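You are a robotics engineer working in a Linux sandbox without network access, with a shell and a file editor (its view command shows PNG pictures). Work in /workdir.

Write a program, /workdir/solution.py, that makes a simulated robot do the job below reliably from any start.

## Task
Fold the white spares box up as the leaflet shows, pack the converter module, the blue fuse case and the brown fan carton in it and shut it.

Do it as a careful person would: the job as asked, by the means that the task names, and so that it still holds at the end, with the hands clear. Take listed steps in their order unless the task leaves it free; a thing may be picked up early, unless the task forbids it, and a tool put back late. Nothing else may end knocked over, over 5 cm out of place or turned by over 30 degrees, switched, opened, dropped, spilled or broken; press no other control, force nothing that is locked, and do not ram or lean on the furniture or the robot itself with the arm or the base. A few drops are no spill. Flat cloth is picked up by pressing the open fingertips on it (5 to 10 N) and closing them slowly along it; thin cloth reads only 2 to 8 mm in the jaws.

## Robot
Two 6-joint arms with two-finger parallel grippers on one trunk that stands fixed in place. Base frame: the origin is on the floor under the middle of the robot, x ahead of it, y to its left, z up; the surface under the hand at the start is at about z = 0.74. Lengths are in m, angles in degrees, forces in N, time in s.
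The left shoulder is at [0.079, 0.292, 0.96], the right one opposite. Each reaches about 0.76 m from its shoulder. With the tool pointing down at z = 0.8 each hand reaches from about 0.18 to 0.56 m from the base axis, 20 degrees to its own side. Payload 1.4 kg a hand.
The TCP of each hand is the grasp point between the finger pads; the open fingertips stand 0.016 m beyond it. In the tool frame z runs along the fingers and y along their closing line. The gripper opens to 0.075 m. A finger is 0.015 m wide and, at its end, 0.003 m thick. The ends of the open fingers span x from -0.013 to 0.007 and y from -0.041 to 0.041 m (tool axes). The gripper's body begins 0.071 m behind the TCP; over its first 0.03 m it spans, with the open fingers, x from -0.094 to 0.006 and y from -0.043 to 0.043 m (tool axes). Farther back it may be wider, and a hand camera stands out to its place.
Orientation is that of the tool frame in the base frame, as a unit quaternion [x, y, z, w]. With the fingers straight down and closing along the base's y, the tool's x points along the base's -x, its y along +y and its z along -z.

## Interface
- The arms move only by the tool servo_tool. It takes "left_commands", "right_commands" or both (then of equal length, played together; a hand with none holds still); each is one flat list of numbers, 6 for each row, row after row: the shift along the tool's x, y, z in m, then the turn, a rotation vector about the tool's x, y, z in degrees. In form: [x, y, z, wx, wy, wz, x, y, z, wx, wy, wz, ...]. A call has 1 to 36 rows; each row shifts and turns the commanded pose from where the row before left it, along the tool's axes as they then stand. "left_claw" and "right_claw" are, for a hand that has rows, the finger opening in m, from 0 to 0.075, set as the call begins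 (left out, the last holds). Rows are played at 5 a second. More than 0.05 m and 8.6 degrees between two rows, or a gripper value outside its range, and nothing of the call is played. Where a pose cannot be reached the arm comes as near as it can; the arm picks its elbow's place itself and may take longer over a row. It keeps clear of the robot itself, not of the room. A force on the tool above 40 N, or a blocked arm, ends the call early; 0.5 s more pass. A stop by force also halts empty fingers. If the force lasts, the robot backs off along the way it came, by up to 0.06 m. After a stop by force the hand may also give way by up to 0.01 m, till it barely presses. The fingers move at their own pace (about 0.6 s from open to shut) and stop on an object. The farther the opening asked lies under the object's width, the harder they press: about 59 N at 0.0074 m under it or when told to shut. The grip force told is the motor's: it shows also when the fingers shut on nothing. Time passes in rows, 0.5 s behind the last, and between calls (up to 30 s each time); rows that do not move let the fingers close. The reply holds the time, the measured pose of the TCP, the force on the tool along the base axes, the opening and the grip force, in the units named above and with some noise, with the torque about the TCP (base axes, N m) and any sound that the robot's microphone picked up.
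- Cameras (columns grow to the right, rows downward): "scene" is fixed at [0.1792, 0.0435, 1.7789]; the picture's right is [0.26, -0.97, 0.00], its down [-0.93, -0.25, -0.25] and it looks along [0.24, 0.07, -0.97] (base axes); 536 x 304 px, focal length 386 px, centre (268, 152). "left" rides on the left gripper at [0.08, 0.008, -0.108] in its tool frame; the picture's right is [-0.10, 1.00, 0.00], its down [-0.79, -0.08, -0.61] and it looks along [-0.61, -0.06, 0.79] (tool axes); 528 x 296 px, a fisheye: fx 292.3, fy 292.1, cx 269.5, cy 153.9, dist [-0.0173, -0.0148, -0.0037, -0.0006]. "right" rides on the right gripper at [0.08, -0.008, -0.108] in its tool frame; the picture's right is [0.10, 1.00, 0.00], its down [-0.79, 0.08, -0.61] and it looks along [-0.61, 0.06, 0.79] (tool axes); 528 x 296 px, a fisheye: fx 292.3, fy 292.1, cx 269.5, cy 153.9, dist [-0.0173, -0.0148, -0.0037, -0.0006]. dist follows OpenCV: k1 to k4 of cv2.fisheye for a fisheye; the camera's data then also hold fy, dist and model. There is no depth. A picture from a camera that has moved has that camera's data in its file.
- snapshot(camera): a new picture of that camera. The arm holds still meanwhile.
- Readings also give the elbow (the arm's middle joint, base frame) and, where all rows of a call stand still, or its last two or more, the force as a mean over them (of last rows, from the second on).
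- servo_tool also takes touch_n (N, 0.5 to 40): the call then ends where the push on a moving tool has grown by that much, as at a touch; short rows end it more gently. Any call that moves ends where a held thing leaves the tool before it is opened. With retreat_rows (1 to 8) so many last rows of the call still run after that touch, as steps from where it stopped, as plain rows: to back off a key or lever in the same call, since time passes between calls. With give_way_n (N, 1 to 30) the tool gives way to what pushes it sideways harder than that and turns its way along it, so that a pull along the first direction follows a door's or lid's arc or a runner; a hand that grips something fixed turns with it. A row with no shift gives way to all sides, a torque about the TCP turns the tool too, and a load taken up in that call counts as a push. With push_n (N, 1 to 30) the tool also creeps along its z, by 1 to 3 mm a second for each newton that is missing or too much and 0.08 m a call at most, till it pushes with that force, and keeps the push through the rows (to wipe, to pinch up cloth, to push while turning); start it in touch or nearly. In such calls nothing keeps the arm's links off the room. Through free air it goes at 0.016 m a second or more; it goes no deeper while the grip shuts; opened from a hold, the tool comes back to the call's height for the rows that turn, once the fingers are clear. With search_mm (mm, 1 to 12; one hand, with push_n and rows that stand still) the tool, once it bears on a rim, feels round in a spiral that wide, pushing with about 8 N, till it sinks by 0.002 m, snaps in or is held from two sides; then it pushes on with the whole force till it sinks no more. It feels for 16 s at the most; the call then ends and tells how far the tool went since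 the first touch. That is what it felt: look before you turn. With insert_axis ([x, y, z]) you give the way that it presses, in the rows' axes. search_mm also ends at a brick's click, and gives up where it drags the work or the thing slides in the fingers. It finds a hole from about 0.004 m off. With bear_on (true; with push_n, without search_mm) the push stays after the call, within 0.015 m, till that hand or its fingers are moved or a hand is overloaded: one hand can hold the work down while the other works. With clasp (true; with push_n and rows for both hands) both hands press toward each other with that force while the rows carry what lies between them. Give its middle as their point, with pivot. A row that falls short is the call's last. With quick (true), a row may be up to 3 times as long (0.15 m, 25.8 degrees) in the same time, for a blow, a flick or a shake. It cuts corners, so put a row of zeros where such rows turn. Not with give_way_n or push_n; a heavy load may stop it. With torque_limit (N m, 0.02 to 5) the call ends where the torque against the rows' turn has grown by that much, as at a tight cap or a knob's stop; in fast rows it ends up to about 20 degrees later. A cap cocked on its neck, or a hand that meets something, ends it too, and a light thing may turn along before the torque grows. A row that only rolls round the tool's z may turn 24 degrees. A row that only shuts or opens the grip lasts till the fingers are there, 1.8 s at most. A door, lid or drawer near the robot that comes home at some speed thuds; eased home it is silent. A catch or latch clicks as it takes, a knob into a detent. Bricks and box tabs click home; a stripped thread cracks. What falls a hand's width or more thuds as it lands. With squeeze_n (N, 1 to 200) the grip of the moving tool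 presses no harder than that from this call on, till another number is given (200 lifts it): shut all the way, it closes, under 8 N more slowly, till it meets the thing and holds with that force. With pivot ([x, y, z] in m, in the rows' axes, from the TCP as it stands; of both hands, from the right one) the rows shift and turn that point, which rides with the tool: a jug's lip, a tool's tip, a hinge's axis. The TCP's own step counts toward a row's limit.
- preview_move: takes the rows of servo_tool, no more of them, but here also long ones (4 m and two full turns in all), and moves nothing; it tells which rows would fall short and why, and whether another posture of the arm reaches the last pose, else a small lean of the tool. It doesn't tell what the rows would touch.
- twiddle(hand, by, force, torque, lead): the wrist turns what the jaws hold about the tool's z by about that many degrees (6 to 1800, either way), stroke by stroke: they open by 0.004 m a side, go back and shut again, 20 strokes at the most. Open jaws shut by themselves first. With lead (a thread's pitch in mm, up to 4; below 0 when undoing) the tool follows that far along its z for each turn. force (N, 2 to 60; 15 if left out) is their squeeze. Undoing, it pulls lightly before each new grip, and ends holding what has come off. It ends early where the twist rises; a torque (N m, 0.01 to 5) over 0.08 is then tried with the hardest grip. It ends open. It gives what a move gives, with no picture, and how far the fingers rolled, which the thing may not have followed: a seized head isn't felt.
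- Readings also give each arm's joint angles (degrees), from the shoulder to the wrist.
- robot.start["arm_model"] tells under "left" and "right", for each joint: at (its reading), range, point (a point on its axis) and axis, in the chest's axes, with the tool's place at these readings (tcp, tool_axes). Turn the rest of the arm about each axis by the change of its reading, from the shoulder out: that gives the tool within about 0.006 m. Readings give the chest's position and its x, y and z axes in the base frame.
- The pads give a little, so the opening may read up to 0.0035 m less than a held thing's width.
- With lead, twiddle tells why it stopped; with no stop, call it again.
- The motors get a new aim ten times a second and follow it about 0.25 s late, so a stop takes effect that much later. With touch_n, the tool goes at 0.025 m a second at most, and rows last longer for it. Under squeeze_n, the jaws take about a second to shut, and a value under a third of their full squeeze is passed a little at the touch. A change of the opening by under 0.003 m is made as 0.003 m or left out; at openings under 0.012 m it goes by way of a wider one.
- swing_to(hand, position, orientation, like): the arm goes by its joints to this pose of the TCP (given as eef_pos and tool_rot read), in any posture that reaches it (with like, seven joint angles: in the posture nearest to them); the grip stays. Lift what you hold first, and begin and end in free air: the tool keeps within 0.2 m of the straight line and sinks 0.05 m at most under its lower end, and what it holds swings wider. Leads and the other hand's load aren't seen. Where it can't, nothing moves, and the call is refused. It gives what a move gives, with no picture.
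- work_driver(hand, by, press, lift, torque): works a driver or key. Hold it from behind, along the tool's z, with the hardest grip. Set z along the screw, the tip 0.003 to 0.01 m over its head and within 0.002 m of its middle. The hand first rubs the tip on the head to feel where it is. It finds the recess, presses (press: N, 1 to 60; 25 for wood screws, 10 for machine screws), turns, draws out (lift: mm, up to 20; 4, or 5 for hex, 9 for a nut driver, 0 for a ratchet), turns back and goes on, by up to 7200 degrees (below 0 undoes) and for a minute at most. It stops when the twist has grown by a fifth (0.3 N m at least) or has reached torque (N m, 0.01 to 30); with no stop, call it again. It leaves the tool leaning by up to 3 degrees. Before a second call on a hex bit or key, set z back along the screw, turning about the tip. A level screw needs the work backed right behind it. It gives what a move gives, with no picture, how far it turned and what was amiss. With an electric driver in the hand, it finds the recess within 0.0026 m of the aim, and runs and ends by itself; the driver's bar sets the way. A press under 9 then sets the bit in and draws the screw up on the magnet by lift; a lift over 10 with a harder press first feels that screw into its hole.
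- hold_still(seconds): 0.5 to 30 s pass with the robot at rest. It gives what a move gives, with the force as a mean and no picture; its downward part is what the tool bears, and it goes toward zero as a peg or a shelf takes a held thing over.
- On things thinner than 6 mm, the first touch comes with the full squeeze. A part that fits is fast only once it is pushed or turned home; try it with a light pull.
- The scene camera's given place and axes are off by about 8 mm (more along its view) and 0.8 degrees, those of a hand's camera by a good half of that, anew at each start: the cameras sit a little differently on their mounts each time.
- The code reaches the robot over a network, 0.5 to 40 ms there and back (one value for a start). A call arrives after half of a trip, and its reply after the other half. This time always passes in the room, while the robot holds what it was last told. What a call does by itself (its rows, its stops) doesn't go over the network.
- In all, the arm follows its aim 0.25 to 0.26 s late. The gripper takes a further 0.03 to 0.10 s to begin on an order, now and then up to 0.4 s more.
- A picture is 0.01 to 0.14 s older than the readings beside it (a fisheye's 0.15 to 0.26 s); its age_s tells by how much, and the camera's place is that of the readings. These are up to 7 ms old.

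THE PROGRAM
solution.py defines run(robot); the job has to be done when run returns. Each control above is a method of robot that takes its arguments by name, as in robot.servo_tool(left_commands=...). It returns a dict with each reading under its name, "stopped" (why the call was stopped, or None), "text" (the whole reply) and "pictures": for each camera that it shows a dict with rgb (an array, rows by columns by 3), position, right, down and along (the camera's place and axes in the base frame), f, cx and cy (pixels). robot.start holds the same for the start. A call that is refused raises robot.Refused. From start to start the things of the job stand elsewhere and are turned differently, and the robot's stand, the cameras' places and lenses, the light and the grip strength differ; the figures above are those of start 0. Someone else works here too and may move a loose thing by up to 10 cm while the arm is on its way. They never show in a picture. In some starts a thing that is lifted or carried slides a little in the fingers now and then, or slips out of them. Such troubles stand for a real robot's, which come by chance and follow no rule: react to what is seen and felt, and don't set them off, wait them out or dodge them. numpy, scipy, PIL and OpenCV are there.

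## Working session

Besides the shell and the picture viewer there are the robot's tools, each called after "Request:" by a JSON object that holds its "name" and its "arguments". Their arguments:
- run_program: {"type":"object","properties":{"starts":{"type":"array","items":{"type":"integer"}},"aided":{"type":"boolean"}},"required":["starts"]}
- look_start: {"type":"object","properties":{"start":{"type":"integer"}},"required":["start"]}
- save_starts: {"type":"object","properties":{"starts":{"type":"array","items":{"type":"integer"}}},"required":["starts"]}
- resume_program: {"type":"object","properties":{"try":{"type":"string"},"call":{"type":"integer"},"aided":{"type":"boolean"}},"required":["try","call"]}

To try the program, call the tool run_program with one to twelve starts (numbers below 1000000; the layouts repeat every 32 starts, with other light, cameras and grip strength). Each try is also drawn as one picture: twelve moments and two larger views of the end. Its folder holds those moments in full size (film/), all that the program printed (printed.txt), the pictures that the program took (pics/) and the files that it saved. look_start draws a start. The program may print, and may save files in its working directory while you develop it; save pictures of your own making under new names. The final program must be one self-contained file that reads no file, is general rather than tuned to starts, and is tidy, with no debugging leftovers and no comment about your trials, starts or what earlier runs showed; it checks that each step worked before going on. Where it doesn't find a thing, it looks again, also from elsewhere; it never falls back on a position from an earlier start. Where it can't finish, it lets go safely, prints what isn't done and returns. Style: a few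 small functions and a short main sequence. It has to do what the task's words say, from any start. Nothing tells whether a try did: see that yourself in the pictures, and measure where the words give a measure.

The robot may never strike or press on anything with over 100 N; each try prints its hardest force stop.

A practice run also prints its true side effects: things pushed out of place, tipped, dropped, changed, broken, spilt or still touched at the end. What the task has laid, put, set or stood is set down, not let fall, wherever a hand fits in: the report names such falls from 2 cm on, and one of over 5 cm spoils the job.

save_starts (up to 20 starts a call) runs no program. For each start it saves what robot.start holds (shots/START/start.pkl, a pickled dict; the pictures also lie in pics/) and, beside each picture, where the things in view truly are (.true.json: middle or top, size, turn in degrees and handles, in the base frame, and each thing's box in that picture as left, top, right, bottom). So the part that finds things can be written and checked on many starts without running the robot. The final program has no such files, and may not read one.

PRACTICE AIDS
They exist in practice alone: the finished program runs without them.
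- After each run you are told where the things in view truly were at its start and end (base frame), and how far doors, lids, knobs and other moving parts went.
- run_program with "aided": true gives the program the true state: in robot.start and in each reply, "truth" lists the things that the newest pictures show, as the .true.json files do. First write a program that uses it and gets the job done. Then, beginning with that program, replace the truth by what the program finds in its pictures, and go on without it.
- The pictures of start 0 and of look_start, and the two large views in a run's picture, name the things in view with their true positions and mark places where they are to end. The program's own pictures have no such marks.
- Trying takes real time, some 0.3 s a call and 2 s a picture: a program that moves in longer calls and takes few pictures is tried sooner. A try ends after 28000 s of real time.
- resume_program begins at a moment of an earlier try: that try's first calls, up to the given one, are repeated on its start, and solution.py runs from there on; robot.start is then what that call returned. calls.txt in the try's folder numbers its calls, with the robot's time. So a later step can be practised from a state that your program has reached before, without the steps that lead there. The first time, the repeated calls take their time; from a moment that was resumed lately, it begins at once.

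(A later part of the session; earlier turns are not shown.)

```bash
cd /workdir; cat src/e_move.py src/f_fold.py
```

```text
# ---------------------------------------------------------------- sliding the box about

STANCES = [(camera, lean) for lean in (0, 20, -20, 35, -32, 45, 55, 62) for camera in (180, 90, -90, -135, 135)]

# Edges to turn the box by: the crease that has to be flat, a point of the edge, the way to push.
TURNING_EDGES = [(name, np.array([sx * x, y, 0]), np.array([sx * way[0], way[1], 0]))
                 for sx, s in ((1, '+'), (-1, '-'))
                 for name, x, y, way in (('inner', 97, -167, -X), ('flap', 88, 305, -X),
                                         ('wing' + s, 143, 230, -X), ('side' + s, 125, -139, Y))]
MASS_CENTRE, GYRATION = 50 * Y, 140.0   # of the blank


def stroke(hand, start, end, press, stances=STANCES):
    """Press the shut fingers on a point and draw them along to another; tells whether the arm reaches that far."""
    def way(stance):
        camera, lean = stance
        return [tip_at(p, pointing(outward + camera, lean, outward)) for p in np.linspace(start, end, 4)]

    outward = hand.radial((start + end) / 2)
    stance = hand.choose(stances, way)
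    if stance is None:
        return False
    first, *rest = way(stance)
    hand.travel(raised(first, 50), gap=0)
    hand.settle(raised(first, 12), within=4)
    hand.go(first, press=press, step=5)
    hand.go(*rest, press=press, step=12)
    lead = np.zeros(3)
    for _ in range(3):
        lag = (end - apply(hand.pose, FINGERTIP)) * (1, 1, 0)
        if 4 < np.linalg.norm(lag) < 70:
            lead += 0.8 * lag
            hand.go(pose(lead) @ rest[-1], press=press, step=12)
    hand.lift(60, gap=0)
    return True


def crowding(rig, places, margin=10):
    """How much the box, at these places (x, y, yaw), would crowd the leaflet, the parts and the table's edge."""
    outline = carried(folded(rig.angles), OWNER, RIM)[::3]
    parts = [part.pose[:3, 3] for part in rig.parts if part.pose is not None]
    total = 0.0
    for place in places:
        rim = apply(on_table(*place), outline)
        total += 5 * max(0, rim[:, 0].max() + margin - rig.table.far)
        total += 5 * max(0, rig.table.edge + 25 + margin - rim[:, 0].mean())
        total += sum(max(0, 45 + margin - np.linalg.norm(rim - part, axis=1).min()) for part in parts)
    return total


def pushes(rig, frame, turn):
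    """The strokes on an edge that begin a turn of the box, each with the pose it leaves; the freest first."""
    found = []
    for name, point, way in TURNING_EDGES:
        lever = np.cross(point - MASS_CENTRE, way)[2]
        after = frame @ turn_about(MASS_CENTRE + np.cross(Z, way) * GYRATION ** 2 / lever, Z, np.clip(turn, -25, 25))
        start, end = apply(frame, point - 20 * way), apply(after, point - 3 * way)
        if lever * turn > 0 and rig.angles[name] < 4 and rig.table.bears(start) and rig.table.bears(end):
            found.append((crowding(rig, [place_of(after)], 35) - abs(lever) / 10, start, end, after))
    return [push[1:] for push in sorted(found, key=lambda push: push[0])]


def plan_turn(rig, here, goal):
    """The freest spot at which to turn the box on its way to a goal, and by how much."""
    def cost(plan):
        spot, turn = plan
        route = np.array([here, [*spot, here[2]], [*spot, here[2] + turn], [*goal[:2], here[2] + turn]])
        length = np.abs(np.diff(route, axis=0)).sum() + 2000 * (not pushes(rig, on_table(*route[1]), turn))
        return crowding(rig, np.linspace(route[:-1], route[1:], 5).reshape(-1, 3), 30) + length

    least = wrap(goal[2] - here[2])
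    spots = [here[:2], *itertools.product(np.arange(max(310, rig.table.edge + 70), 470, 30), (190, 240, 290))]
    return min(itertools.product(spots, (least, least - 360 * np.sign(least))), key=cost)


def turn_box(rig, turn):
    """Push on an edge far from the box's middle, so that it turns; tells whether one was in reach."""
    for start, end, after in pushes(rig, rig.frame, turn):
        if stroke(rig.left, start, end, 3.5, STANCES[:20]):
            rig.frame = after
            return True
    return False


def slide_box(rig, spot):
    """Press a finger on the floor and draw the box to a spot."""
    move = np.r_[spot - rig.frame[:2, 3], 0]
    aside = np.clip(420 - rig.frame[0, 3] - move[0] / 2, -45, 45 if rig.angles['side+'] < 4 else 10)
    start = rig.frame[:3, 3] + CARD * Z + aside * X
    if not stroke(rig.left, start, start + 1.1 * move, 5, STANCES[:15]):
        raise Trouble('the box is out of reach')
    rig.frame = pose(move) @ rig.frame


def carry_box(rig, goal):
    """Pinch the rolled front wall and slide the box by it."""
    def grip(lean):
        return tip_at([-10, -78, 32], pointing(180, lean))

    hand, there = rig.left, on_table(*goal)
    lean = hand.choose((0, 15, -15, 30), lambda a: [raised(T @ grip(a), z) for T in (rig.frame, there) for z in (0, 90)])
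    if lean is None:
        return slide_box(rig, goal[:2])
    hand.travel(raised(rig.frame @ grip(lean), 60), 45)
    hand.settle(raised(rig.frame @ grip(lean), 35), within=3)
    hand.settle(rig.frame @ grip(lean), within=3, step=15)
    hand.go(rig.frame @ grip(lean), gap=0, squeeze=25, still=4)
    hand.settle(there @ grip(lean), within=3, step=15, turn=4)
    hand.go(hand.pose, gap=40, still=2)
    hand.lift(70)
    rig.frame = there


def shift_box(rig, x, y, slack=1.0):
    """Bring the box to a place, its lid to the left; a little short of it or askew if the leaflet is near."""
    places = [np.array([x - back, y, yaw]) for back in (0, 8, 16, 30, 50) for yaw in (0, 5, 9)]
    goal = min(places, key=lambda place: crowding(rig, [place]) + x - place[0] + place[2] / 2)
    for _ in range(24):
        here = place_of(rig.frame)
        askew = abs(wrap(goal[2] - here[2])) > 5 * slack
        if not askew and np.all(np.abs(goal - here)[:2] < slack * np.array([10, 15])):
            return
        if rig.angles['front'] == LOCKED:
            carry_box(rig, goal)
        elif askew:
            spot, turn = plan_turn(rig, here, goal)
            if np.hypot(*(here[:2] - spot)) > 25 or not turn_box(rig, turn):
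                slide_box(rig, np.array(spot))
        else:
            slide_box(rig, goal[:2])
        slack *= 1.05
        rig.inspect(rig.left)
    raise Trouble("the box doesn't slide to where it can be worked")


# ---------------------------------------------------------------- moving the parts

FAR_SPOT = np.array([640, 130, TABLE])


def look_for(rig, part):
    """Find a part from near by; if it isn't where it was, search the table and the box for it."""
    def found(spot, around, distance, reach):
        hand = rig.hand_for(spot)
        beyond = spot + rot(Z, hand.radial(spot) + around) @ X * 40
        return hand.view(beyond, around, distance) and part.find(hand.photo(), spot, reach)

    last = [] if part.pose is None else [part.pose[:3, 3]]
    for around, spot in itertools.product((0, 50, -50), [*last, *PART_SPOTS, rig.frame[:3, 3], FAR_SPOT]):
        if found(spot, around, 290, 260):
            if np.linalg.norm(part.pose[:3, 3] - spot) < 25 or found(part.pose[:3, 3], around, 270, 50):
                return
    raise Trouble(f'the {part.name} is not to be found')


def free_spot(rig, part, nearest, farthest):
    """A place near a part that is in easy reach, out of the box's way and apart from the other parts."""
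    cells, here = grid(Table.XS, Table.YS, TABLE), part.pose[:3, 3]
    reach = rig.right.distance(cells)
    score = 3 * np.minimum(rig.table.inland, 55) - np.linalg.norm(cells - here, axis=2) / 8
    for other in rig.parts:
        if other is not part and other.pose is not None:
            apart = np.linalg.norm(np.linspace(here, cells, 6)[1:] - other.pose[:3, 3], axis=3)
            score += np.minimum(apart.min(axis=0), 85) + np.minimum(apart[-1], 110)
    score[(reach > farthest) | (reach < nearest) | (cells[..., 0] < 290) | (cells[..., 1] > -120)] = -np.inf
    return cells.reshape(-1, 3)[score.argmax()]


def drag(rig, part, spot):
    """Press a finger on a part and draw it to a spot, or as far that way as the arm can."""
    here = part.pose[:3, 3]
    hand, ahead = rig.hand_for(here), unit(spot - here)
    finger = part.size[2] * Z + ahead * (7 if hand.distance(here) < 600 else -3)
    for end in (spot, (here + spot) / 2, here + 40 * ahead):
        if stroke(hand, here + finger, end + finger, 5):
            part.pose = pose(end - here) @ part.pose
            return
    raise Trouble(f'the {part.name} is out of reach')


def gather_parts(rig):
    """Draw the parts that are in the box's way or too far off to free spots."""
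    def astray(part):
        return part.pose[1, 3] > -95 or rig.right.distance(part.pose[:3, 3]) > 535

    for part in rig.parts:
        if part.pose is None:
            look_for(rig, part)
    for _ in range(9):
        strays = [part for part in rig.parts if astray(part)]
        if not strays:
            return rig.right.park()
        part = min(strays, key=lambda p: p.pose[0, 3] + 2 * p.pose[1, 3])
        look_for(rig, part)
        if astray(part):
            drag(rig, part, free_spot(rig, part, 320, 505))
            look_for(rig, part)
    raise Trouble("the parts can't be cleared out of the box's way")


def make_room(rig):
    rig.inspect(rig.left)
    shift_box(rig, max(380, rig.table.edge + 45), 250)
    gather_parts(rig)
    rig.inspect(rig.left)


# ---------------------------------------------------------------- sides, wings and flap

# Where each crease is worked: a point on it, the bearings of its panel and of the camera, the panel's length.
CREASES = {'side+': ((101.5, 0), 0, 90, 53.5), 'side-': ((-101.5, 0), 180, 90, 53.5),
           'wing+': ((97, 225), 0, 90, 45), 'wing-': ((-97, 225), 180, 90, 45),
           'flap': ((0, 287.5), 90, 180, 46.7)}


def section(hand, origin, outward, camera, way, leans=(0, 10, -10), finger='inner'):
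    """The section across a crease in which the hand gets through some way points most easily."""
    cuts = [Section(hand, origin, outward, camera + turn, lean, finger) for turn in (0, 180) for lean in leans]
    cut = hand.choose(cuts, lambda c: [c.pose(*point) for point in way])
    if cut is None:
        raise Trouble(f'the {hand.name} hand does not reach the crease')
    return cut


def straddle(cut, inward, height, tilt=0):
    """Bring the open fingers down on both sides of a panel whose edge stands that high."""
    cut.settle((inward, height + 13, OPEN, tilt), gap=OPEN)
    if height > 8:
        cut.follow((inward, 10, OPEN, tilt), step=16)


def ratchet(cut, length, angle, squeeze, seconds):
    """Raise a panel a little: hold its crease down with one finger, catch its edge with the other, and tilt."""
    edge = length * cos(angle) + 1.5 * sin(angle)
    inward, tilt = min(68 - edge, 22), -4.5 if angle < 6 else 0
    gap = inward + edge - 1
    straddle(cut, inward, length * sin(angle), tilt)
    cut.go((inward, 3, OPEN, tilt, 3), step=5)
    cut.go((inward - 2, 3, gap, tilt, 3), gap=gap, still=1)
    for press in (19, 15, 12):
        cut.go((inward + 2, 3, gap, tilt, press))
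        if cut.go((inward + 2, 3, gap - 3, tilt, press), gap=0, squeeze=squeeze, still=4):
            break
    gap = max(cut.hand.gap, 17)
    cut.go((inward - 6, 3, gap - 6, 18, 19), (inward - 12, 3, gap - 14, 36, 19), turn=5, still=2)
    if cut.hand.gap > 2:
        cut.hand.rig.wait(seconds)
    gap = min(cut.hand.gap + 10, OPEN)
    cut.go((inward - 12, 3, gap, 36, 9), gap=gap, still=1)
    cut.go((inward - 12, 3, OPEN, 25, 5), gap=OPEN, still=1)
    cut.go((inward - 12, 3, OPEN, 0, 2), (inward - 10, 60, OPEN, 0))


def overfold(cut, length, angle, flat):
    """Close the fingers on a half raised panel till it lies far over, so that it springs back to about upright."""
    inward = min(52 if flat else 46, 70 - length * cos(angle) - 1.5 * sin(angle))
    press = 15 if flat else 22
    closing = [(inward + 8, 5), (inward + 6, 17), (inward + 2, 28), (40, 28), (34, 28), (29, 27)]
    closing += [(27, 18), (26, 12)] if flat else [(25.5, 26)]
    straddle(cut, inward, length * sin(angle))
    cut.go((inward + 3, 3, OPEN, 0, 3), step=5)
    cut.go((inward + 5, 3, OPEN, 3, press))
    for gap, tilt in closing:
        cut.go((inward + 5, 3, gap, tilt, press), gap=gap, squeeze=200 if gap > 28 else 12, still=1)
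        if gap < 32 and cut.hand.read('grasp_force') > 3:
            break
    cut.hand.rig.wait(30)
    for gap, tilt in [(29, 25)] * flat + [(36, 28), (50, 28), (62, 19), (OPEN, 5)]:
        cut.go((inward, 3, gap, tilt, 0.6 * press), gap=gap)
    cut.go((inward, 3, OPEN, 0), (inward, 70, OPEN, 0))


def fold_up(rig, name, least, x, y):
    """With the box at a place, fold a side, a wing or the flap until it stays at that angle or more."""
    origin, outward, camera, length = CREASES[name]
    above, slack = (25, 85, OPEN, 0), 1.0
    for _ in range(14):
        angle = rig.angles[name]
        if angle >= least:
            return
        shift_box(rig, x, y, slack)
        cut = section(rig.left, origin, outward, camera, [above, (18, 3, OPEN, -5), (6, 3, 45, 36), (50, 3, 30, 28)])
        cut.hover(*above)
        if angle < 50:
            ratchet(cut, length, angle, 10 if 6 <= angle <= 30 else 15, 20)
        else:
            overfold(cut, length, angle, least > 85)
        cut.review((30, 120, OPEN, 0), (name, max(0, angle - 15), min(angle + 50, 110)))
        slack = 1.8
    raise Trouble(f"the box's {name} doesn't stay up")


def fold_sides(rig):
    fold_up(rig, 'side+', 80, max(380, rig.table.edge + 45), 250)
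    fold_up(rig, 'side-', 80, max(420, rig.table.edge + 115), 250)


def crease_lid(rig):
    fold_up(rig, 'wing+', 90, max(385, rig.table.edge + 45), 50)
    fold_up(rig, 'wing-', 90, max(415, rig.table.edge + 90), 50)
    fold_up(rig, 'flap', 78, max(415, rig.table.edge + 90), 50)


# ---------------------------------------------------------------- the ears

def fold_ear(rig, sx, sy):
    """Pinch an ear and twist it far inward, so that it springs back to lie across the box."""
    def at(angle, up=33, out=0):
        along = np.array([-sx * sin(angle), sy * cos(angle), 0])
        normal = np.array([sx * cos(angle), sy * sin(angle), 0])
        side = pose([101.5 * sx, 0, CARD / 2], rot(sx * Y, 6 * min(1, angle / 69)))
        point = np.array([0, 78.2 * sy, up]) + 44 * along + out * normal
        return rig.frame @ side @ tip_at(point, pointing(bearing(sx * along)))

    hand, name = rig.left, ('front' if sy < 0 else 'back') + ' ear' + ('+' if sx > 0 else '-')
    for _ in range(4):
        start = rig.angles[name]
        if start >= 78:
            return
        aside = 12 * cos(start)
        hand.travel(at(start, 85, aside), 55)
        rig.look(hand)
        hand.settle(at(start, out=aside), step=15)
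        hand.go(at(start), gap=0, still=4)
        hand.go(*map(at, np.linspace(start, 142, 25)[1:]))
        rig.wait(30)
        hand.go(*map(at, (127, 112, 95, 88)))
        hand.go(at(88), gap=30, still=2)
        hand.go(at(88, 95), still=2)
        if not rig.see(hand.photo(), [(name, 0, 100)]):
            rig.inspect(hand, (name, 0, 100))
    raise Trouble(f"the box's {name} doesn't stay in")


def hold_down(rig, spot, lean, toward, camera, press):
    """Hold the box with the right hand; the bearings count from the way out from its shoulder."""
    outward = rig.right.radial(apply(rig.frame, [*spot, 0])) - place_of(rig.frame)[2]
    rig.right.press_on(tip_at([*spot, CARD], pointing(outward + camera, lean, outward + toward)), press)


def fold_ears(rig):
    shift_box(rig, max(400, rig.table.edge + 80), 270)
    rig.left.park()
    hold_down(rig, (0, -172), 30, 0, 90, 10)
    for corner in ((1, 1), (1, -1), (-1, 1)):
        fold_ear(rig, *corner)
    rig.right.lift(80)
    hold_down(rig, (55, -175), 42, 40, 220, 10)
    fold_ear(rig, -1, -1)
    rig.right.lift(80)
    rig.right.park()
    rig.inspect(rig.left)
```

```bash
cd /workdir; cat src/g_front.py src/h_pack.py src/z_main.py
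```

```text
# ---------------------------------------------------------------- the front wall and its roll

WEDGE = -58   # the tilt of the tool that gets one finger under a low panel


FRONT_CREASE, TOP_CREASE = (0, CARD / 2), (-53, CARD / 2)   # as (inward, up) from the front crease, lying flat


def lift_inner_edge(rig):
    """Crease the inner wall a little, so that a finger gets under its edge."""
    cut = Section(rig.left, (-10, -134.5), -90, 180, 20)
    for _ in range(3):
        cut.hover(25, 90, OPEN, 0)
        ratchet(cut, 58.8, 0, 13, 1)
        cut.review((25, 110, OPEN, 0), ('inner', 0, 30))
        if rig.angles['inner'] >= 5:
            return
    raise Trouble("the inner wall's edge doesn't come off the table")


def hold_floor(rig):
    rig.left.press_on(tip_at([-10, 35, CARD], pointing(180, 15, -90)), 22)


def wedge_under(cut):
    """Slide the outer finger under the inner wall's raised edge."""
    cut.hover(-128, 70, OPEN, WEDGE)
    cut.settle((-128, 12, OPEN, WEDGE))
    cut.follow((-120, 4, OPEN, WEDGE), (-102, 3, OPEN, WEDGE), step=5)


def draw_out(cut, *way):
    """Stop pushing and back the hand away from the front panel."""
    cut.hand.trim = np.zeros(6)
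    cut.go(*[(inward, up, cut.hand.gap, WEDGE) for inward, up in way])


def crease_front(rig, cut):
    """Lift the whole front panel, so that its wall stays a little off the table."""
    hold_floor(rig)
    wedge_under(cut)
    cut.swing(FRONT_CREASE, 92, 68, OPEN, WEDGE)
    rig.wait(10)
    draw_out(cut, (-70, 60), (-135, 55), (-190, 80))
    rig.angles.update(front=32.0, top=9.0, inner=5.0)


def crease_top(rig, cut):
    """With the front wall held flat, turn the rest far over; unless that crease is the softer, the roll jams."""
    rig.left.press_on(tip_at([-20, -114, CARD], pointing(180, 36, -90)), 22)
    rig.angles.update(front=0.0)
    wedge_under(cut)
    cut.follow((-90, 5, 50, WEDGE))
    cut.swing(TOP_CREASE, 36, 112, 32, WEDGE)
    rig.wait(30)
    draw_out(cut, (-60, 36), (-85, 25), (-135, 55), (-190, 80))
    rig.left.lift(70)
    rig.angles.update(front=10.0, top=58.0, inner=5.0)


def raise_front(cut):
    """Push the front wall upright with the outer finger; it springs back to stand at a slant."""
    cut.hand.travel(cut.pose(-150, 60, OPEN, WEDGE))
    cut.settle((-85, 12, OPEN, WEDGE))
    cut.follow((-62, 5, OPEN, WEDGE), (-45, 7, OPEN, WEDGE))
    cut.swing(FRONT_CREASE, 42, 85, OPEN, WEDGE)
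    cut.hand.rig.wait(20)
    draw_out(cut, (-30, 48), (-90, 50))


def roll_over(cut):
    """Draw the inner wall over the ears and down with the inner finger; the outer one joins in at the end."""
    cut.settle((-38, 83, OPEN, -15))
    cut.follow((-12, 83, OPEN, -15), (10, 82, OPEN, -15), (25, 78, OPEN, -15), (29, 68, OPEN, -15),
               (31, 56, 66, -13), again=1)
    cut.follow((31, 44, 54, -12), (28, 34, 44, -10), (22, 25, 34, -8), (15, 18, 24, -3), again=2)


def pinch_home(cut):
    """Pinch the two walls together low down and rock the fingers, so that the tabs work into their slots."""
    hand = cut.hand
    hand.trim = np.zeros(6)
    cut.go((11, 16, 15, 0, 6), gap=15, still=2)
    cut.go((8.4, 16, 10, 0, 6), gap=0, squeeze=28, still=6)
    pinched = hand.pose
    for press in (3, 10, 18, 18, 18):
        if hand.rig.clicks < 2:
            hand.go(*[pinched @ turn_about(8 * Z, Y, angle) for angle in [10, -10] * 3 + [0]], press=press)
    hand.go(pinched, still=2)
    hand.go(pinched, gap=36, still=3)
    hand.lift(90)


def front_stands(rig):
    """Whether the front wall has stayed up: no card shows over the table just outside it."""
    before, ears = dict(rig.angles, front=50.0, top=56.0, inner=30.0), branch('front ear+') + branch('front ear-')
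    rig.angles.update({name: LOCKED for name in NAMES if name.startswith(('front', 'top', 'inner', 'side'))})
    rig.loose = branch('front') + ears
    rig.inspect(rig.left, at=(0, -70, 0))
    pixels = rig.picture.project(apply(rig.frame, grid(np.arange(-80, 81, 4), [-98, -102, -106], 48)))
    kinds = map_coordinates(rig.picture.kinds(1.0), [pixels[..., 1], pixels[..., 0]], order=0)
    if kinds[rig.picture.shows(pixels)].mean() < -0.5:
        rig.loose = ears
        return True
    rig.angles, rig.loose = before, branch('front')
    return False


def press_roll(rig):
    """Press the top of the rolled wall with both open fingers, till both tabs have clicked."""
    for y in (-77, -74.5, -79.5):
        rig.left.press_on(tip_at([0, y, 57], pointing(90, 3)), 22, OPEN, tip_at([0, -55, 160], pointing(90, -12)))
        rig.wait(12)
        rig.left.lift(70, still=2)
        if rig.clicks >= 2:
            return


def roll_front(rig):
    rig.loose = branch('front')
    for _ in range(4):
        hold_floor(rig)
        rig.right.travel(rig.frame @ tip_at([-10, -130, 165], pointing(180, 15, 110)), OPEN)
        rig.look(rig.right)
        outer, inner = (Section(rig.right, (-10, -81.5), -90, 180, 20, finger) for finger in ('outer', 'inner'))
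        rig.clicks = 0
        raise_front(outer)
        roll_over(inner)
        pinch_home(inner)
        if front_stands(rig):
            press_roll(rig)
            if front_stands(rig):
                return
    raise Trouble("the front wall's tabs don't catch")


def fold_front(rig):
    shift_box(rig, max(400, rig.table.edge + 80), 176)
    lift_inner_edge(rig)
    cut = Section(rig.right, (-10, -81.5), -90, 180, 20, 'outer')
    crease_front(rig, cut)
    crease_top(rig, cut)
    roll_front(rig)


# ---------------------------------------------------------------- packing

SLOTS = [((33, 35), 180), ((33, -24), 180), ((-49, 5), 270)]   # each part's place, and the camera's bearing there
OVER_WALL = 76   # how far a part is lifted to clear the walls


def side_grip(camera, lean):
    """The tool's pose, from the middle of a part's underside, that grips it across the camera's bearing."""
    return tip_at([0, 0, 6], pointing(camera, lean), (6.5 * np.sign(lean), 0, TIP))


def holds(hand, part):
    return hand.laden and hand.gap < part.size[1] + 5


def pick_up(rig, part, leans):
    """Grip a part with one of these leans of the tool and lift it a little; gives the lean."""
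    hand, lookout = rig.right, pose([15, 0, -80])
    options = [(camera, lean) for lean in leans for camera in range(0, 360, part.symmetry)]
    for _ in range(6):
        look_for(rig, part)
        seen = part.pose
        option = hand.choose(options, lambda o: [seen @ side_grip(*o) @ T for T in (np.eye(4), lookout)])
        if not option:
            drag(rig, part, free_spot(rig, part, 390, 450))
            continue
        hand.travel(seen @ side_grip(*option) @ lookout, OPEN, over=100)
        if part.find(hand.photo(), seen[:3, 3], 20) and np.abs(to_vector(inv(seen) @ part.pose)).max() < 15:
            grip = part.pose @ side_grip(*option)
            hand.settle(raised(grip, 22), gap=part.size[1] + 20)
            hand.go(grip, step=8)
            hand.go(grip, gap=0, squeeze=25, still=6)
            hand.go(raised(grip, 30), step=12)
            if holds(hand, part):
                return option[1]
            hand.lift(50, gap=OPEN)
    raise Trouble(f"the {part.name} can't be picked up")


def put_in(rig, part, grip):
    """Carry a part over the front wall and set it down; tells whether it stayed in the fingers all the way."""
    hand = rig.right
    hand.travel(raised(rig.frame @ grip, OVER_WALL), over=OVER_WALL + 22)
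    if holds(hand, part):
        down = rig.look(hand) @ grip
        hand.settle(raised(down, OVER_WALL - 10))
        hand.settle(raised(down, 14), step=15)
        hand.go(down, press=2, step=5, still=1)
    held = holds(hand, part)
    hand.go(hand.pose, gap=hand.gap + 11, still=3)
    hand.lift(90 if held else 20, still=2)
    return held


def pack(rig, part, slot, camera):
    """Put a part in its place in the box."""
    def grip(lean):
        return pose([*slot, CARD]) @ side_grip(camera, lean)

    hand = rig.right
    for _ in range(4):
        leans = [lean for lean in (14, 24, 0, 29) if hand.ease([raised(rig.frame @ grip(lean), z) for z in (0, 90)]) > 1]
        held = put_in(rig, part, grip(pick_up(rig, part, leans)))
        if held:
            part.pose = rig.frame @ pose([*slot, 0])
            look_for(rig, part)
            if np.abs((inv(rig.look(hand)) @ part.pose)[:2, 3] - slot).max() < 13:
                return
    raise Trouble(f"the {part.name} doesn't get to its place in the box")


def pack_parts(rig):
    for part, (slot, camera) in zip(rig.parts, SLOTS):
        pack(rig, part, slot, camera)


# ---------------------------------------------------------------- the lid

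def raise_lid(rig):
    """Pinch the flap and swing the lid upright, while the other hand holds the floor down."""
    def at(angle, gap=3):
        tilt = 0.44 * angle
        return (-204 * cos(angle) + 20 * sin(tilt) + gap / 2 * cos(tilt),
                CARD / 2 + 204 * sin(angle) + 20 * cos(tilt) - gap / 2 * sin(tilt), gap, tilt)

    hold_down(rig, (0, -10), 20, 0, 90, 15)
    cut = section(rig.left, (0, 81.5), 90, 180, [at(angle) for angle in (0, 30, 60, 90)], (25, 35, 15))
    inward, up, *_ = at(0, 40)
    cut.hover(inward, 110, 40, 0)
    cut.settle(at(0, 40), step=15)
    cut.go(at(0), gap=0, still=3)
    cut.go(*map(at, np.linspace(0, 90, 13)[1:]), step=15)
    rig.wait(25)
    cut.go(*map(at, (80, 71, 62)), step=15)
    cut.go(at(62, 50), gap=50, still=1)
    inward, up, *_ = at(62, 50)
    cut.go((inward + 25, up + 65, 50, 15))
    rig.angles.update(back=30.0, lid=18.0, flap=62.0)
    rig.left.park()
    rig.right.lift(110)
    look_at_lid(rig)


def look_at_lid(rig):
    rig.inspect(rig.right, ('back', 0, 95), ('lid', 0, 95), at=(0, 60, 50))


def swing_lid_over(pusher, backstop):
    """One hand pushes the lid over from behind while the other keeps the box from sliding."""
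    pusher.hover(120, 270, OPEN, 10)
    pusher.go((290, 260, OPEN, 30))
    backstop.hover(-120, 110, 3, -45)
    pusher.hand.travel(pusher.pose(290, 170, OPEN, 45))
    backstop.go((-95, 35, 3, -45), gap=0)
    backstop.settle((-88, 35, 3, -45))
    backstop.go((-85, 35, 3, -45))
    pusher.settle((235, 115, OPEN, 45))
    pusher.follow(*[(y, z, OPEN, 45) for y, z in ((150, 110), (100, 110), (62, 100), (45, 90))], step=20)
    pusher.follow((34, 83, OPEN, 45), again=3)
    pusher.hand.rig.wait(10)
    backstop.go((-135, 45, 3, -40), (-150, 110, 3, -20))


def tuck_flap(cut):
    """With one finger on the lid, bend the flap under with the other and lower it behind the front wall."""
    cut.go((-150, 175, OPEN, 0), gap=OPEN)
    cut.settle((-95, 165, OPEN, 0))
    cut.follow((-95, 120, OPEN, 0), step=15)
    cut.follow((-95, 98, OPEN, 0), again=3)
    cut.follow((-80, 97, 60, 0), (-70, 96, 50, -2), (-60, 95, 40, -3), step=5, again=3)
    cut.follow((-61, 82, 40, -8), (-64, 70, 41, -8), (-69, 63, 42, 2), again=4)


def press_lid(cut):
    """Let go of the flap and press the lid home."""
    cut.go((-27, 60, 54, 6, 5), gap=54, still=2)
    cut.hand.trim = np.zeros(6)
    cut.go((-27, 57, 54, 8, 12), step=4)
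    cut.hand.rig.wait(30)


def sign_lies_level(rig):
    """Whether the last picture shows the lid's yellow warning sign where it is on a shut box."""
    cells = grid(np.arange(-90, 91), np.arange(-70, 71), 56)
    r, g, b = rig.picture.colours(rig.picture.project(apply(rig.frame, cells)))
    sign = cells[(b < 0.58 * g) & (g > 0.8 * r) & (g > 0.4)]
    return len(sign) > 250 and np.linalg.norm(np.median(sign, axis=0)[:2] - (-56, -37)) < 8


def lid_is_shut(rig):
    sprung = dict(rig.angles, back=60.0, lid=52.0, flap=70.0)
    for around in (0, -50, 50):
        rig.angles = dict(sprung)
        rig.left.park()
        if rig.right.view(apply(rig.frame, [0, 0, 50]), around):
            rig.angles.update(back=LOCKED, lid=LOCKED, flap=LOCKED)
            if rig.see(rig.right.photo()) and sign_lies_level(rig):
                return True
    rig.angles = sprung
    look_at_lid(rig)
    return False


def shut_lid(rig):
    for _ in range(3):
        pusher, holder = Section(rig.left, (0, 0), -90, 180, 25, 'outer'), Section(rig.right, (0, 0), -90, 180, 20)
        swing_lid_over(pusher, holder)
        tuck_flap(Section(rig.right, (0, 0), -90, 180, 20, 'outer'))
        press_lid(holder)
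        rig.left.trim = np.zeros(6)
        pusher.go((60, 100, OPEN, 45), (110, 170, OPEN, 45))
        rig.right.lift(110)
        if lid_is_shut(rig):
            return
    raise Trouble("the lid doesn't stay shut")


# ---------------------------------------------------------------- the job

def let_go(rig):
    """Set down what a hand carries, open the fingers and draw both hands back."""
    for hand in rig.hands:
        with contextlib.suppress(Trouble, rig.robot.Refused):
            if hand.laden and hand is rig.right:
                lower = apply(hand.pose, FINGERTIP)[2] - TABLE - 6
                hand.go(raised(hand.pose, -lower), press=2, step=8)
            hand.go(hand.pose, gap=min(hand.gap + 15, OPEN), still=3)
            hand.lift(60)
            hand.park()


STEPS = [('finding the box and the parts', survey),
         ('making room', make_room),
         ('raising the sides', fold_sides),
         ('folding the ears in', fold_ears),
         ('rolling the front wall over', fold_front),
         ("creasing the lid's wings and flap", crease_lid),
         ('raising the lid', raise_lid),
         ('packing the parts', pack_parts),
         ('shutting the lid', shut_lid)]


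def run(robot):
    rig = Rig(robot)
    for done, (_, step) in enumerate(STEPS):
        try:
            step(rig)
        except (Trouble, robot.Refused) as trouble:
            let_go(rig)
            print(f"Stopped: {trouble}. Not done: {', '.join(what for what, _ in STEPS[done:])}.")
            return
    for hand in rig.hands:
        hand.park()
    print('The box is folded, packed and shut.')
```

```bash
cd /workdir; cat dev/wrap.py; cat dev/sm.py dev/lg.py dev/lj.py; ls dev; ls runs | tail -12
```

```text
exec(open('/workdir/dev/lib.py').read())
import traceback
OUT=open('out.txt','w',buffering=1); _print=print
def print(*a): _print(*a,file=OUT)
TRUTH={}; LOG=[]; PICS=[]; N=[0]; FRESH=set(); T0=time.time(); VERB=[0]; CHEAT=[0]
def note(r):
    if r.get('truth') is not None: FRESH.clear()
    for t in r.get('truth') or []:
        k=SHORT.get(t['name'],t['name']); TRUTH[k]=t; FRESH.add(k)
def tang(keys=None,fresh=True): return ' '.join('%s %.0f'%(k,t['now']) for k,t in TRUTH.items() if 'now' in t and (k in keys.split() if keys else abs(t['now'])>1.5) and (k in FRESH or not fresh))
_call=Rig.call
def call(self,tool,**kw):
    r=_call(self,tool,**kw); N[0]+=1; note(r)
    st=r.get('stopped') or ' '.join(k+str(v)[:150] for k,v in r.items() if 'out of reach' in k)
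    if st: print(N[0],'STOP',st.split(';')[0][:200],[f.name+':%d'%f.lineno for f in traceback.extract_stack()[-5:-2]])
    if r.get('heard'): print(N[0],'HEARD',r['heard'])
    LOG.append(dict(n=N[0],tool=tool,kw={k:v for k,v in kw.items() if 'commands' not in k},r={k:v for k,v in r.items() if k not in('pictures','text','truth')},poses=[h.pose for h in self.hands],cmds=[h.command for h in self.hands],
        ang={k:t['now'] for k,t in TRUTH.items() if 'now' in t and k in FRESH},box=TRUTH.get('box'),frame=self.frame,by=[f.name for f in traceback.extract_stack()[-7:-1]]))
    if tool=='snapshot':
        c=kw['camera']; h={h.name:h for h in self.hands}.get(c)
        PICS.append(dict(n=N[0],cam=c,data=r['pictures'][c],camera=None if h is None else h.pose@h.mount,pose=None if h is None else h.pose,gap=h and h.gap,white=h and h.white,truth={k:TRUTH[k] for k in FRESH},frame=self.frame,angles=dict(self.angles)))
    return r
Rig.call=call
_fit=fit_box; FITS=[]
def fit_box(*a,**k):
    r=_fit(*a,**k); FITS.append(r); return r
_see=Rig.see
def see(self,picture,creases=(),**k):
    FITS.clear(); ok=_see(self,picture,creases,**k); PICS[-1].update(ok=ok,creases=creases,loose=self.loose,fit=(self.frame,dict(self.angles)) if ok else FITS[-1]); e=''; bad=not ok
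    if 'box' in FRESH:
        d=to_vector(inv(tframe(TRUTH['box']))@self.frame); e='e'+str(np.round(d[[0,1,2,5]]).astype(int))
        w=['%s %.0f/%.0f'%(ABB[n],a,TRUTH[ABB[n]]['now']) for n,a in self.angles.items() if ABB[n] in FRESH and (abs(a-TRUTH[ABB[n]]['now'])>9 or n in [c[0] for c in creases])]
        e+=' '+' '.join(w)
    else: e=' '.join('%s %.0f'%(ABB[c[0]],self.angles[c[0]]) for c in creases)
    if CHEAT[0] and ok:
        for n,a in list(self.angles.items()):
            if ABB[n] in FRESH and a!=0 and n not in('front','top','inner') and abs(a-TRUTH[ABB[n]]['now'])>7: self.angles[n]=TRUTH[ABB[n]]['now']; e+=' CHEAT '+ABB[n]; bad=True
    if bad or creases or VERB[0]: print(N[0],PICS[-1]['cam'][0],'see' if ok else 'MISS',[(f[2],round(float(f[3]),2)) for f in FITS[-(4 if bad else 1):]],np.round(place_of(self.frame)).astype(int),e)
    return ok
Rig.see=see
def save(rig,tag):
    robot=rig.robot; rig.robot=None; rd=rig.readings; rig.readings=None
    st=dict(rig={k:v for k,v in rig.__dict__.items() if k not in('left','right','hands','parts','table','picture')},table=rig.table and rig.table.__dict__,parts=[p.pose for p in rig.parts],hands=[{k:v for k,v in h.__dict__.items() if k not in('rig','arm')} for h in rig.hands],arms=[h.arm.__dict__ for h in rig.hands],n=N[0],truth=TRUTH)
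    pickle.dump(st,open('state_%d.pkl'%N[0],'wb')); rig.robot=robot; rig.readings=rd
    print('##',N[0],tag,'t=%.0f real %.0f'%(rd['clock'],time.time()-T0),tang(fresh=False))
def resumed(robot,*cands):
    for run,n in cands:
        L=pickle.load(open(glob.glob('/workdir/runs/%s*/log.pkl'%run)[0],'rb')); l=[l for l in L['log'] if l['n']==n][0]
        if 'clock' in l['r']: same=np.allclose(l['r']['left_eef_pos']+l['r']['right_eef_pos'],robot.start.get('left_eef_pos',[9]*3)+robot.start.get('right_eef_pos',[9]*3),atol=.0015)
        else:
            p=[p for p in L['pics'] if p['n']==n][0]; q=robot.start.get('pictures',{}).get(p['cam']); same=q is not None and np.allclose(p['data']['position'],q['position'],atol=.0015)
        if len(cands)==1 or same: print('resumed',run,n); return restore(robot,run,n)
    raise Exception('no state')
def restore(robot,run,n):
    st=pickle.load(open(glob.glob('/workdir/runs/%s*/state_%d.pkl'%(run,n))[0],'rb')); rig=Rig.__new__(Rig); rig.loose=[]; rig.clicks=0; rig.__dict__.update(st['rig']); rig.robot=robot; rig.hands=[]
    rig.table=Table.__new__(Table); rig.table.__dict__.update(st['table']); rig.parts=spare_parts()
    for p,T in zip(rig.parts,st['parts']): p.pose=T
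    for d,a in zip(st['hands'],st['arms']):
        h=Hand.__new__(Hand); h.__dict__.update(d); h.rig=rig; h.arm=Arm.__new__(Arm); h.arm.__dict__.update(a); rig.hands.append(h)
    rig.left,rig.right=rig.hands; N[0]=n; TRUTH.update(st['truth']); rig.readings=robot.start; note(robot.start)
    if 'clock' not in robot.start: rig.readings=[l['r'] for l in pickle.load(open(glob.glob('/workdir/runs/%s*/log.pkl'%run)[0],'rb'))['log'] if l['n']<=n and 'clock' in l['r']][-1]
    return rig
def dump():
    for p in PICS:
        p['data']=dict(p['data']); p['data']['rgb']=cv2.imencode('.png',p['data']['rgb'])[1]
    pickle.dump(dict(log=LOG,pics=PICS),open('log.pkl','wb'))
def parts(rig):
    o=[]
    for p in rig.parts:
        t=TRUTH.get(p.name); o.append('%s %s/%s'%(p.name.split()[0],None if p.pose is None else np.round(place_of(p.pose)),t and np.round([t['centre'][0]*1000,t['centre'][1]*1000,t['yaw']])))
    print(*o)
_drag=drag
def drag(rig,part,spot): print(N[0],'drag',part.name,np.round(part.pose[:2,3]),spot[:2]); _drag(rig,part,spot)
_slide=slide_box
def slide_box(rig,spot): print(N[0],'slide',np.round(place_of(rig.frame)),np.round(spot)); _slide(rig,spot)
_carry=carry_box
def carry_box(rig,g): print(N[0],'carry',np.round(place_of(rig.frame)),np.round(g)); _carry(rig,g)
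_turn=turn_box
def turn_box(rig,d): a=place_of(rig.frame); r=_turn(rig,d); print(N[0],'turn',np.round(a),round(d),r,np.round(place_of(rig.frame))); return r

def hook(name):
    f=globals()[name]
    def g(*a,**k):
        r=f(*a,**k); rig=a[0] if isinstance(a[0],Rig) else a[0].hand.rig; save(rig,name+('' if r is None else '=%s'%r)); return r
    globals()[name]=g
for name in('crease_top','raise_front','roll_over','pinch_home','press_roll','front_stands','swing_lid_over','tuck_flap','press_lid','lid_is_shut'): hook(name)
def steps(rig,first=0,last=99):
    for what,step in STEPS[first:last]:
        step(rig); save(rig,step.__name__)
        if step.__name__ in('survey','make_room','pack_parts'): parts(rig)
        if step.__name__=='survey': print('table',rig.table.edge,rig.table.far)
def run(robot):
    try: main(robot)
    except Trouble as t: print('TROUBLE',t)
    except Exception: print(traceback.format_exc())
    finally: dump()
"""sm.py run [first last]: short summary of out.txt"""
import sys,glob,re
a,b=(int(x) for x in sys.argv[2:4]) if len(sys.argv)>3 else (0,1e9)
for f in sorted(glob.glob('/workdir/runs/%s*/out.txt'%sys.argv[1])):
    o=[];last=None;n=0
    for l in open(f):
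        l=l.strip(); m=re.match(r'(?:## )?(\d+) ',l)
        if m: n=int(m.group(1))
        if not a<=n<=b: continue
        if l.startswith('##'): w=l.split(); o.append('\n #%s %s %s'%(w[1],w[2],w[3])); last=None
        elif 'STOP' in l:
            why='F40' if 'force on' in l else 'blk' if 'blocked' in l else 'left' if 'held' in l or 'left the' in l else 'reach' if 'reach' in l else l[9:70]
            o.append('%d!%s(%s)'%(n,why,','.join(x for x in re.findall(r"'(\w+):",l) if x not in('go','play','act','wait'))))
        elif 'MISS' in l: o.append('%dMISS'%n)
        elif ' see ' in l:
            for k,e,t in re.findall(r'(\w+) (-?\d+)/(-?\d+)',l): o.append((k+':' if k!=last else '')+(t if abs(int(e)-int(t))<4 else '%s/%s@%d'%(e,t,n))); last=k
        elif ' slide ' in l: o.append('S')
        elif ' carry ' in l: o.append('C')
        elif ' turn ' in l: o.append('T')
        elif ' drag ' in l: o.append('D'+l.split()[2][:2])
        elif l.startswith(('conv','table')): pass
        else: o.append(l[:150])
    print(f.split('/')[-2],' '.join(o))
"""lg.py run first last hand [keys]: fingertips in the believed box frame"""
exec(open('/workdir/dev/lib.py').read())
run,a,b,h=sys.argv[1],int(sys.argv[2]),int(sys.argv[3]),sys.argv[4]; keys=sys.argv[5:]; k=int(h=='r'); nm=('left','right')[k]
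for l in pickle.load(open(glob.glob('/workdir/runs/%s*/log.pkl'%run)[0],'rb'))['log']:
    if a<=l['n']<=b and 'clock' in l['r']:
        r=l['r']; g=1000*r[nm+'_finger_gap']; T=inv(l['frame'])@l['poses'][k]; t=apply(T,[[0,g/2,TIP],[0,-g/2,TIP]]); c=apply(inv(l['frame'])@l['cmds'][k],[0,0,0])-apply(inv(l['frame'])@pose(1000*np.array(r[nm+'_eef_pos'])),[0,0,0])
        i=lambda v:' '.join('%d'%round(x) for x in v)
        print(l['n'],[f for f in l['by'] if f not in('call','play','go','<module>','wait','act')][-1][:6],'[%s|%s]'%(i(t[0]),i(t[1])),'g%.0f f%.0f'%(g,r[nm+'_grasp_force']),'z(%s)'%i(T[:2,2]*57.3),'F(%s)'%i(r[nm+'_force']),'lag%.0f'%np.linalg.norm(c),' '.join('%s%.0f'%(x,l['ang'][x]) for x in keys if x in l['ang']),'STOP' if r.get('stopped') else '')
exec(open('/workdir/dev/lib.py').read())
run,a,b,h=sys.argv[1],int(sys.argv[2]),int(sys.argv[3]),sys.argv[4]; k=int(h=='r'); nm=('left','right')[k]
for l in pickle.load(open(glob.glob('/workdir/runs/%s*/log.pkl'%run)[0],'rb'))['log']:
    if a<=l['n']<=b and 'clock' in l['r']:
        r=l['r']; print(l['n'],np.array(r[nm+'_joint angles'])[JOINTS].round(),np.round(1000*np.array(r[nm+'_eef_pos'])),'cmd',np.round(l['cmds'][k][:3,3]),np.round(r[nm+'_force']),np.round(place_of(l['frame'])),' '.join(k+':'+str(v)[:200] for k,v in r.items() if 'reach' in k))
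__pycache__
act.py
base.py
bundle.py
cal.py
colfit.py
colfit2.py
colfit3.py
dry.py
ed.py
full.py
kin1.py
lg.py
lh.py
lib.py
lj.py
maps.py
mock.py
mont.py
ortho.py
plan.py
prim.py
rig.py
scan.py
show.py
sm.py
stiff.py
t2.py
t_an.py
t_ang.py
t_blk.py
t_fa.py
t_fb.py
t_fs.py
t_of.py
t_p.py
t_pk.py
t_see.py
t_tr.py
tips.py
tt.py
wrap.py
094_start6
094_start7
095_start28
096_start28
097_start28
098_start28
099_start0
099_start12
099_start22
099_start28
099_start6
099_start7
```

```bash
cd /workdir; grep -n "" runs/099_start6/out.txt | tail -60 | cut -c1-260; ls runs/099_start6 runs/099_start6/film
```

```text
50:637 l MISS [(47, 1.0), (48, 1.0), (8, 0.36)] [399 182   6] e[-16   2   1   0] wt 58/46 iw 5/20
51:## 677 raise_front t=1377 real 1008 sL 78 ebL 84 efL 83 fw 47 iw 20 wt 46 efR 84 sR 80 ebR 83
52:## 709 roll_over t=1403 real 1032 sL 89 ebL 84 efL 90 fw 89 iw 74 wt 89 efR 90 sR 89 ebR 83
53:## 719 pinch_home t=1431 real 1059 sL 89 ebL 83 efL 90 fw 90 iw 100 wt 79 efR 90 sR 89 ebR 83
54:## 723 front_stands=True t=1440 real 1067 sL 89 ebL 83 efL 90 fw 90 iw 100 wt 79 efR 90 sR 89 ebR 83
55:731 HEARD click, click
56:## 733 press_roll t=1465 real 1083 sL 89 ebL 83 efL 90 fw 90 iw 96 wt 83 efR 90 sR 89 ebR 83
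57:## 735 front_stands=True t=1468 real 1085 sL 89 ebL 83 efL 90 fw 90 iw 96 wt 83 efR 90 sR 89 ebR 83
58:## 735 fold_front t=1468 real 1085 sL 89 ebL 83 efL 90 fw 90 iw 96 wt 83 efR 90 sR 89 ebR 83
59:735 carry [401. 182.   7.] [385  50   0]
60:764 l see [(102, 0.91)] [395  52   0] e[-12   0   2   1] wR 0/14
61:779 l see [(109, 0.98)] [392  51   0] e[-14   0   0   0] wR 29/28
62:797 l see [(143, 0.97)] [387  47   1] e[-14   0   0   0] wR 34/33
63:814 l see [(146, 0.99)] [384  45   2] e[-14   0   1   0] wR 37/36
64:831 l see [(113, 0.96)] [385  46   2] e[-14   1   2   0] wR 75/74
65:859 l see [(155, 0.85)] [386  47   3] e[-14   2   1   1] wR 97/97
66:859 carry [386.  47.   3.] [415  50   0]
67:888 l see [(116, 0.94)] [414  51   0] e[-15   2   3   1] wL 24/20
68:905 l see [(113, 0.93)] [419  48  -1] e[-15   2   3   1] wL 32/29
69:925 l see [(107, 0.94)] [423  42  -2] e[-15   0   3   1] wL 35/34
70:944 l see [(105, 0.94)] [425  40  -4] e[-16   0   3   0] wL 38/37
71:963 l see [(104, 0.94)] [423  40  -4] e[-18   0   3   0] wL 74/75
72:991 l see [(128, 0.92)] [423  40  -4] e[-17  -1   4   0] wL 92/93
73:1009 l see [(120, 0.95)] [427  38  -4] e[-13   0   0   0] fl 16/19
74:1025 l see [(113, 0.93)] [425  26  -4] e[-15   0   0   1] fl 30/29
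75:1043 l see [(116, 0.93)] [425  22  -5] e[-15   0   0   0] fl 39/40
76:1043 carry [425.  22.  -5.] [415  50   0]
77:1075 l see [(123, 0.95)] [414  57   0] e[-16   1  -2   0] fl 72/74
78:1099 l see [(162, 0.98)] [415  61   0] e[-15   4  -1   0] fl 90/91
79:## 1099 crease_lid t=2244 real 1697 sL 89 ebL 82 efL 90 wL 93 fw 90 iw 98 wt 81 efR 90 sR 89 ebR 82 wR 89 fl 91
80:1124 r see [(152, 0.89)] [422  58   0] e[-8  6 -5  1] bw 24/30
81:## 1124 raise_lid t=2312 real 1752 sL 89 ebL 84 efL 90 bw 30 wL 93 fw 90 iw 97 lid 5 wt 82 efR 90 sR 89 ebR 84 wR 89 fl 65
82:## 1195 pack_parts t=2418 real 1828 sL 89 ebL 84 efL 90 bw 30 wL 93 fw 90 iw 97 lid 5 wt 82 efR 90 sR 89 ebR 84 wR 89 fl 65
83:converter [465.  91.   0.]/[476.  86. 179.] blue [454.  31.  -1.]/[465.  27. 179.] brown [369.  60.  -0.]/[378.  57.  90.]
84:1200 r MISS [(52, 0.93), (50, 0.91), (0, 0.0)] [420  51   0] e[-10  -1   2   1] 
85:1205 r MISS [(41, 0.87), (43, 0.88), (0, 0.0)] [420  57   0] e[-10   5  -4   1] 
86:## 1231 swing_lid_over t=2474 real 1870 sL 89 ebL 90 efL 90 bw 90 wL 93 fw 90 iw 97 lid 52 wt 82 efR 90 sR 89 ebR 90 wR 89 fl 71
87:## 1279 tuck_flap t=2513 real 1905 sL 89 ebL 89 efL 90 bw 88 wL 92 fw 90 iw 97 lid 92 wt 82 efR 90 sR 89 ebR 89 wR 89 fl 106
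88:## 1282 press_lid t=2548 real 1932 sL 89 ebL 89 efL 90 bw 87 wL 92 fw 90 iw 97 lid 93 wt 82 efR 90 sR 89 ebR 89 wR 89 fl 103
89:1289 r MISS [(122, 0.73), (122, 0.73), (122, 0.73)] [418  12   2] e[-8  4 -5  1] bw 90/52 lid 90/57
90:1293 r see [(252, 0.84)] [421  12   2] e[-5  4 -8  1] lid 55/57
91:## 1293 lid_is_shut=False t=2572 real 1953 sL 89 ebL 87 efL 90 bw 52 wL 88 fw 90 iw 97 lid 57 wt 82 efR 90 sR 89 ebR 88 wR 89 fl 83
92:1295 l MISS [(53, 1.0), (53, 1.0), (53, 1.0)] [421  12   2] e[-5  4 -8  1] 
93:1300 l MISS [(52, 0.98), (52, 0.98), (51, 0.98)] [413   5   2] e[-13  -3   0   1] 
94:1303 r MISS [(50, 0.54), (22, 0.35), (1, 1.0)] [413   5   2] e[-13  -3   0   1] 
95:1308 r MISS [(47, 0.78), (42, 0.59), (0, 0.0)] [419  13   2] e[-7  5 -7  1] 
96:## 1334 swing_lid_over t=2640 real 2009 sL 89 ebL 117 efL 90 bw 77 wL 87 fw 90 iw 98 lid 55 wt 81 efR 90 sR 89 ebR 113 wR 86 fl 82
97:## 1371 tuck_flap t=2671 real 2031 sL 89 ebL 86 efL 90 bw 35 wL 87 fw 90 iw 98 lid 43 wt 81 efR 90 sR 89 ebR 84 wR 86 fl 83
98:## 1374 press_lid t=2704 real 2048 sL 90 ebL 86 efL 90 bw 35 wL 87 fw 90 iw 98 lid 43 wt 81 efR 90 sR 89 ebR 84 wR 86 fl 83
99:1381 r MISS [(134, 0.69), (133, 0.69), (134, 0.71)] [ 407 -105   21] e[ -2   2 -12   1] bw 90/35 lid 90/42
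100:1383 r MISS [(86, 0.73), (85, 0.74), (86, 0.73)] [ 407 -105   21] e[ -2   2 -12   1] bw 90/35
101:1385 r see [(217, 0.89)] [ 405 -105   21] e[-3  2 -8  1] bw 31/35 lid 49/42 fl 71/82
102:## 1385 lid_is_shut=False t=2728 real 2068 sL 90 ebL 85 efL 90 bw 35 wL 87 fw 90 iw 98 lid 42 wt 81 efR 90 sR 89 ebR 84 wR 86 fl 82
103:## 1420 swing_lid_over t=2774 real 2104 sL 90 ebL 89 efL 90 bw 86 wL 88 fw 90 iw 98 lid 79 wt 81 efR 90 sR 89 ebR 89 wR 88 fl 76
104:## 1459 tuck_flap t=2807 real 2137 sL 89 ebL 90 efL 90 bw 90 wL 88 fw 90 iw 98 lid 87 wt 81 efR 90 sR 89 ebR 90 wR 88 fl 23
105:## 1462 press_lid t=2840 real 2169 sL 89 ebL 90 efL 90 bw 90 wL 88 fw 90 iw 98 lid 88 wt 81 efR 90 sR 89 ebR 90 wR 88 fl 11
106:1467 r MISS [(131, 0.71), (128, 0.69), (130, 0.71)] [ 395 -100   21] e[ -3  22 -10  -2] bw 90/52 lid 90/57 fl 90/37
107:1471 r see [(224, 0.84)] [ 403 -118   24] e[-3  2 -8  1] bw 52/52 lid 56/57 fl 70/37
108:## 1471 lid_is_shut=False t=2860 real 2190 sL 89 ebL 87 efL 90 bw 52 wL 88 fw 90 iw 98 lid 57 wt 81 efR 90 sR 89 ebR 87 wR 88 fl 37
109:TROUBLE the lid doesn't stay shut
runs/099_start6:
calls.txt
film
film.png
log.pkl
out.txt
pics
printed.txt
solution.py
state_104.pkl
state_1099.pkl
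state_1124.pkl
state_1195.pkl
state_1231.pkl
state_1279.pkl
state_1282.pkl
state_1293.pkl
state_1334.pkl
state_1371.pkl
state_1374.pkl
state_1385.pkl
state_1420.pkl
state_1459.pkl
state_1462.pkl
state_1471.pkl
state_29.pkl
state_412.pkl
state_512.pkl
state_630.pkl
state_677.pkl
state_709.pkl
state_719.pkl
state_723.pkl
state_733.pkl
state_735.pkl

runs/099_start6/film:
00_0s.png
01_47s.png
02_122s.png
03_197s.png
04_335s.png
05_720s.png
06_905s.png
07_1251s.png
08_1559s.png
09_1928s.png
10_2704s.png
11_2860s.png
```

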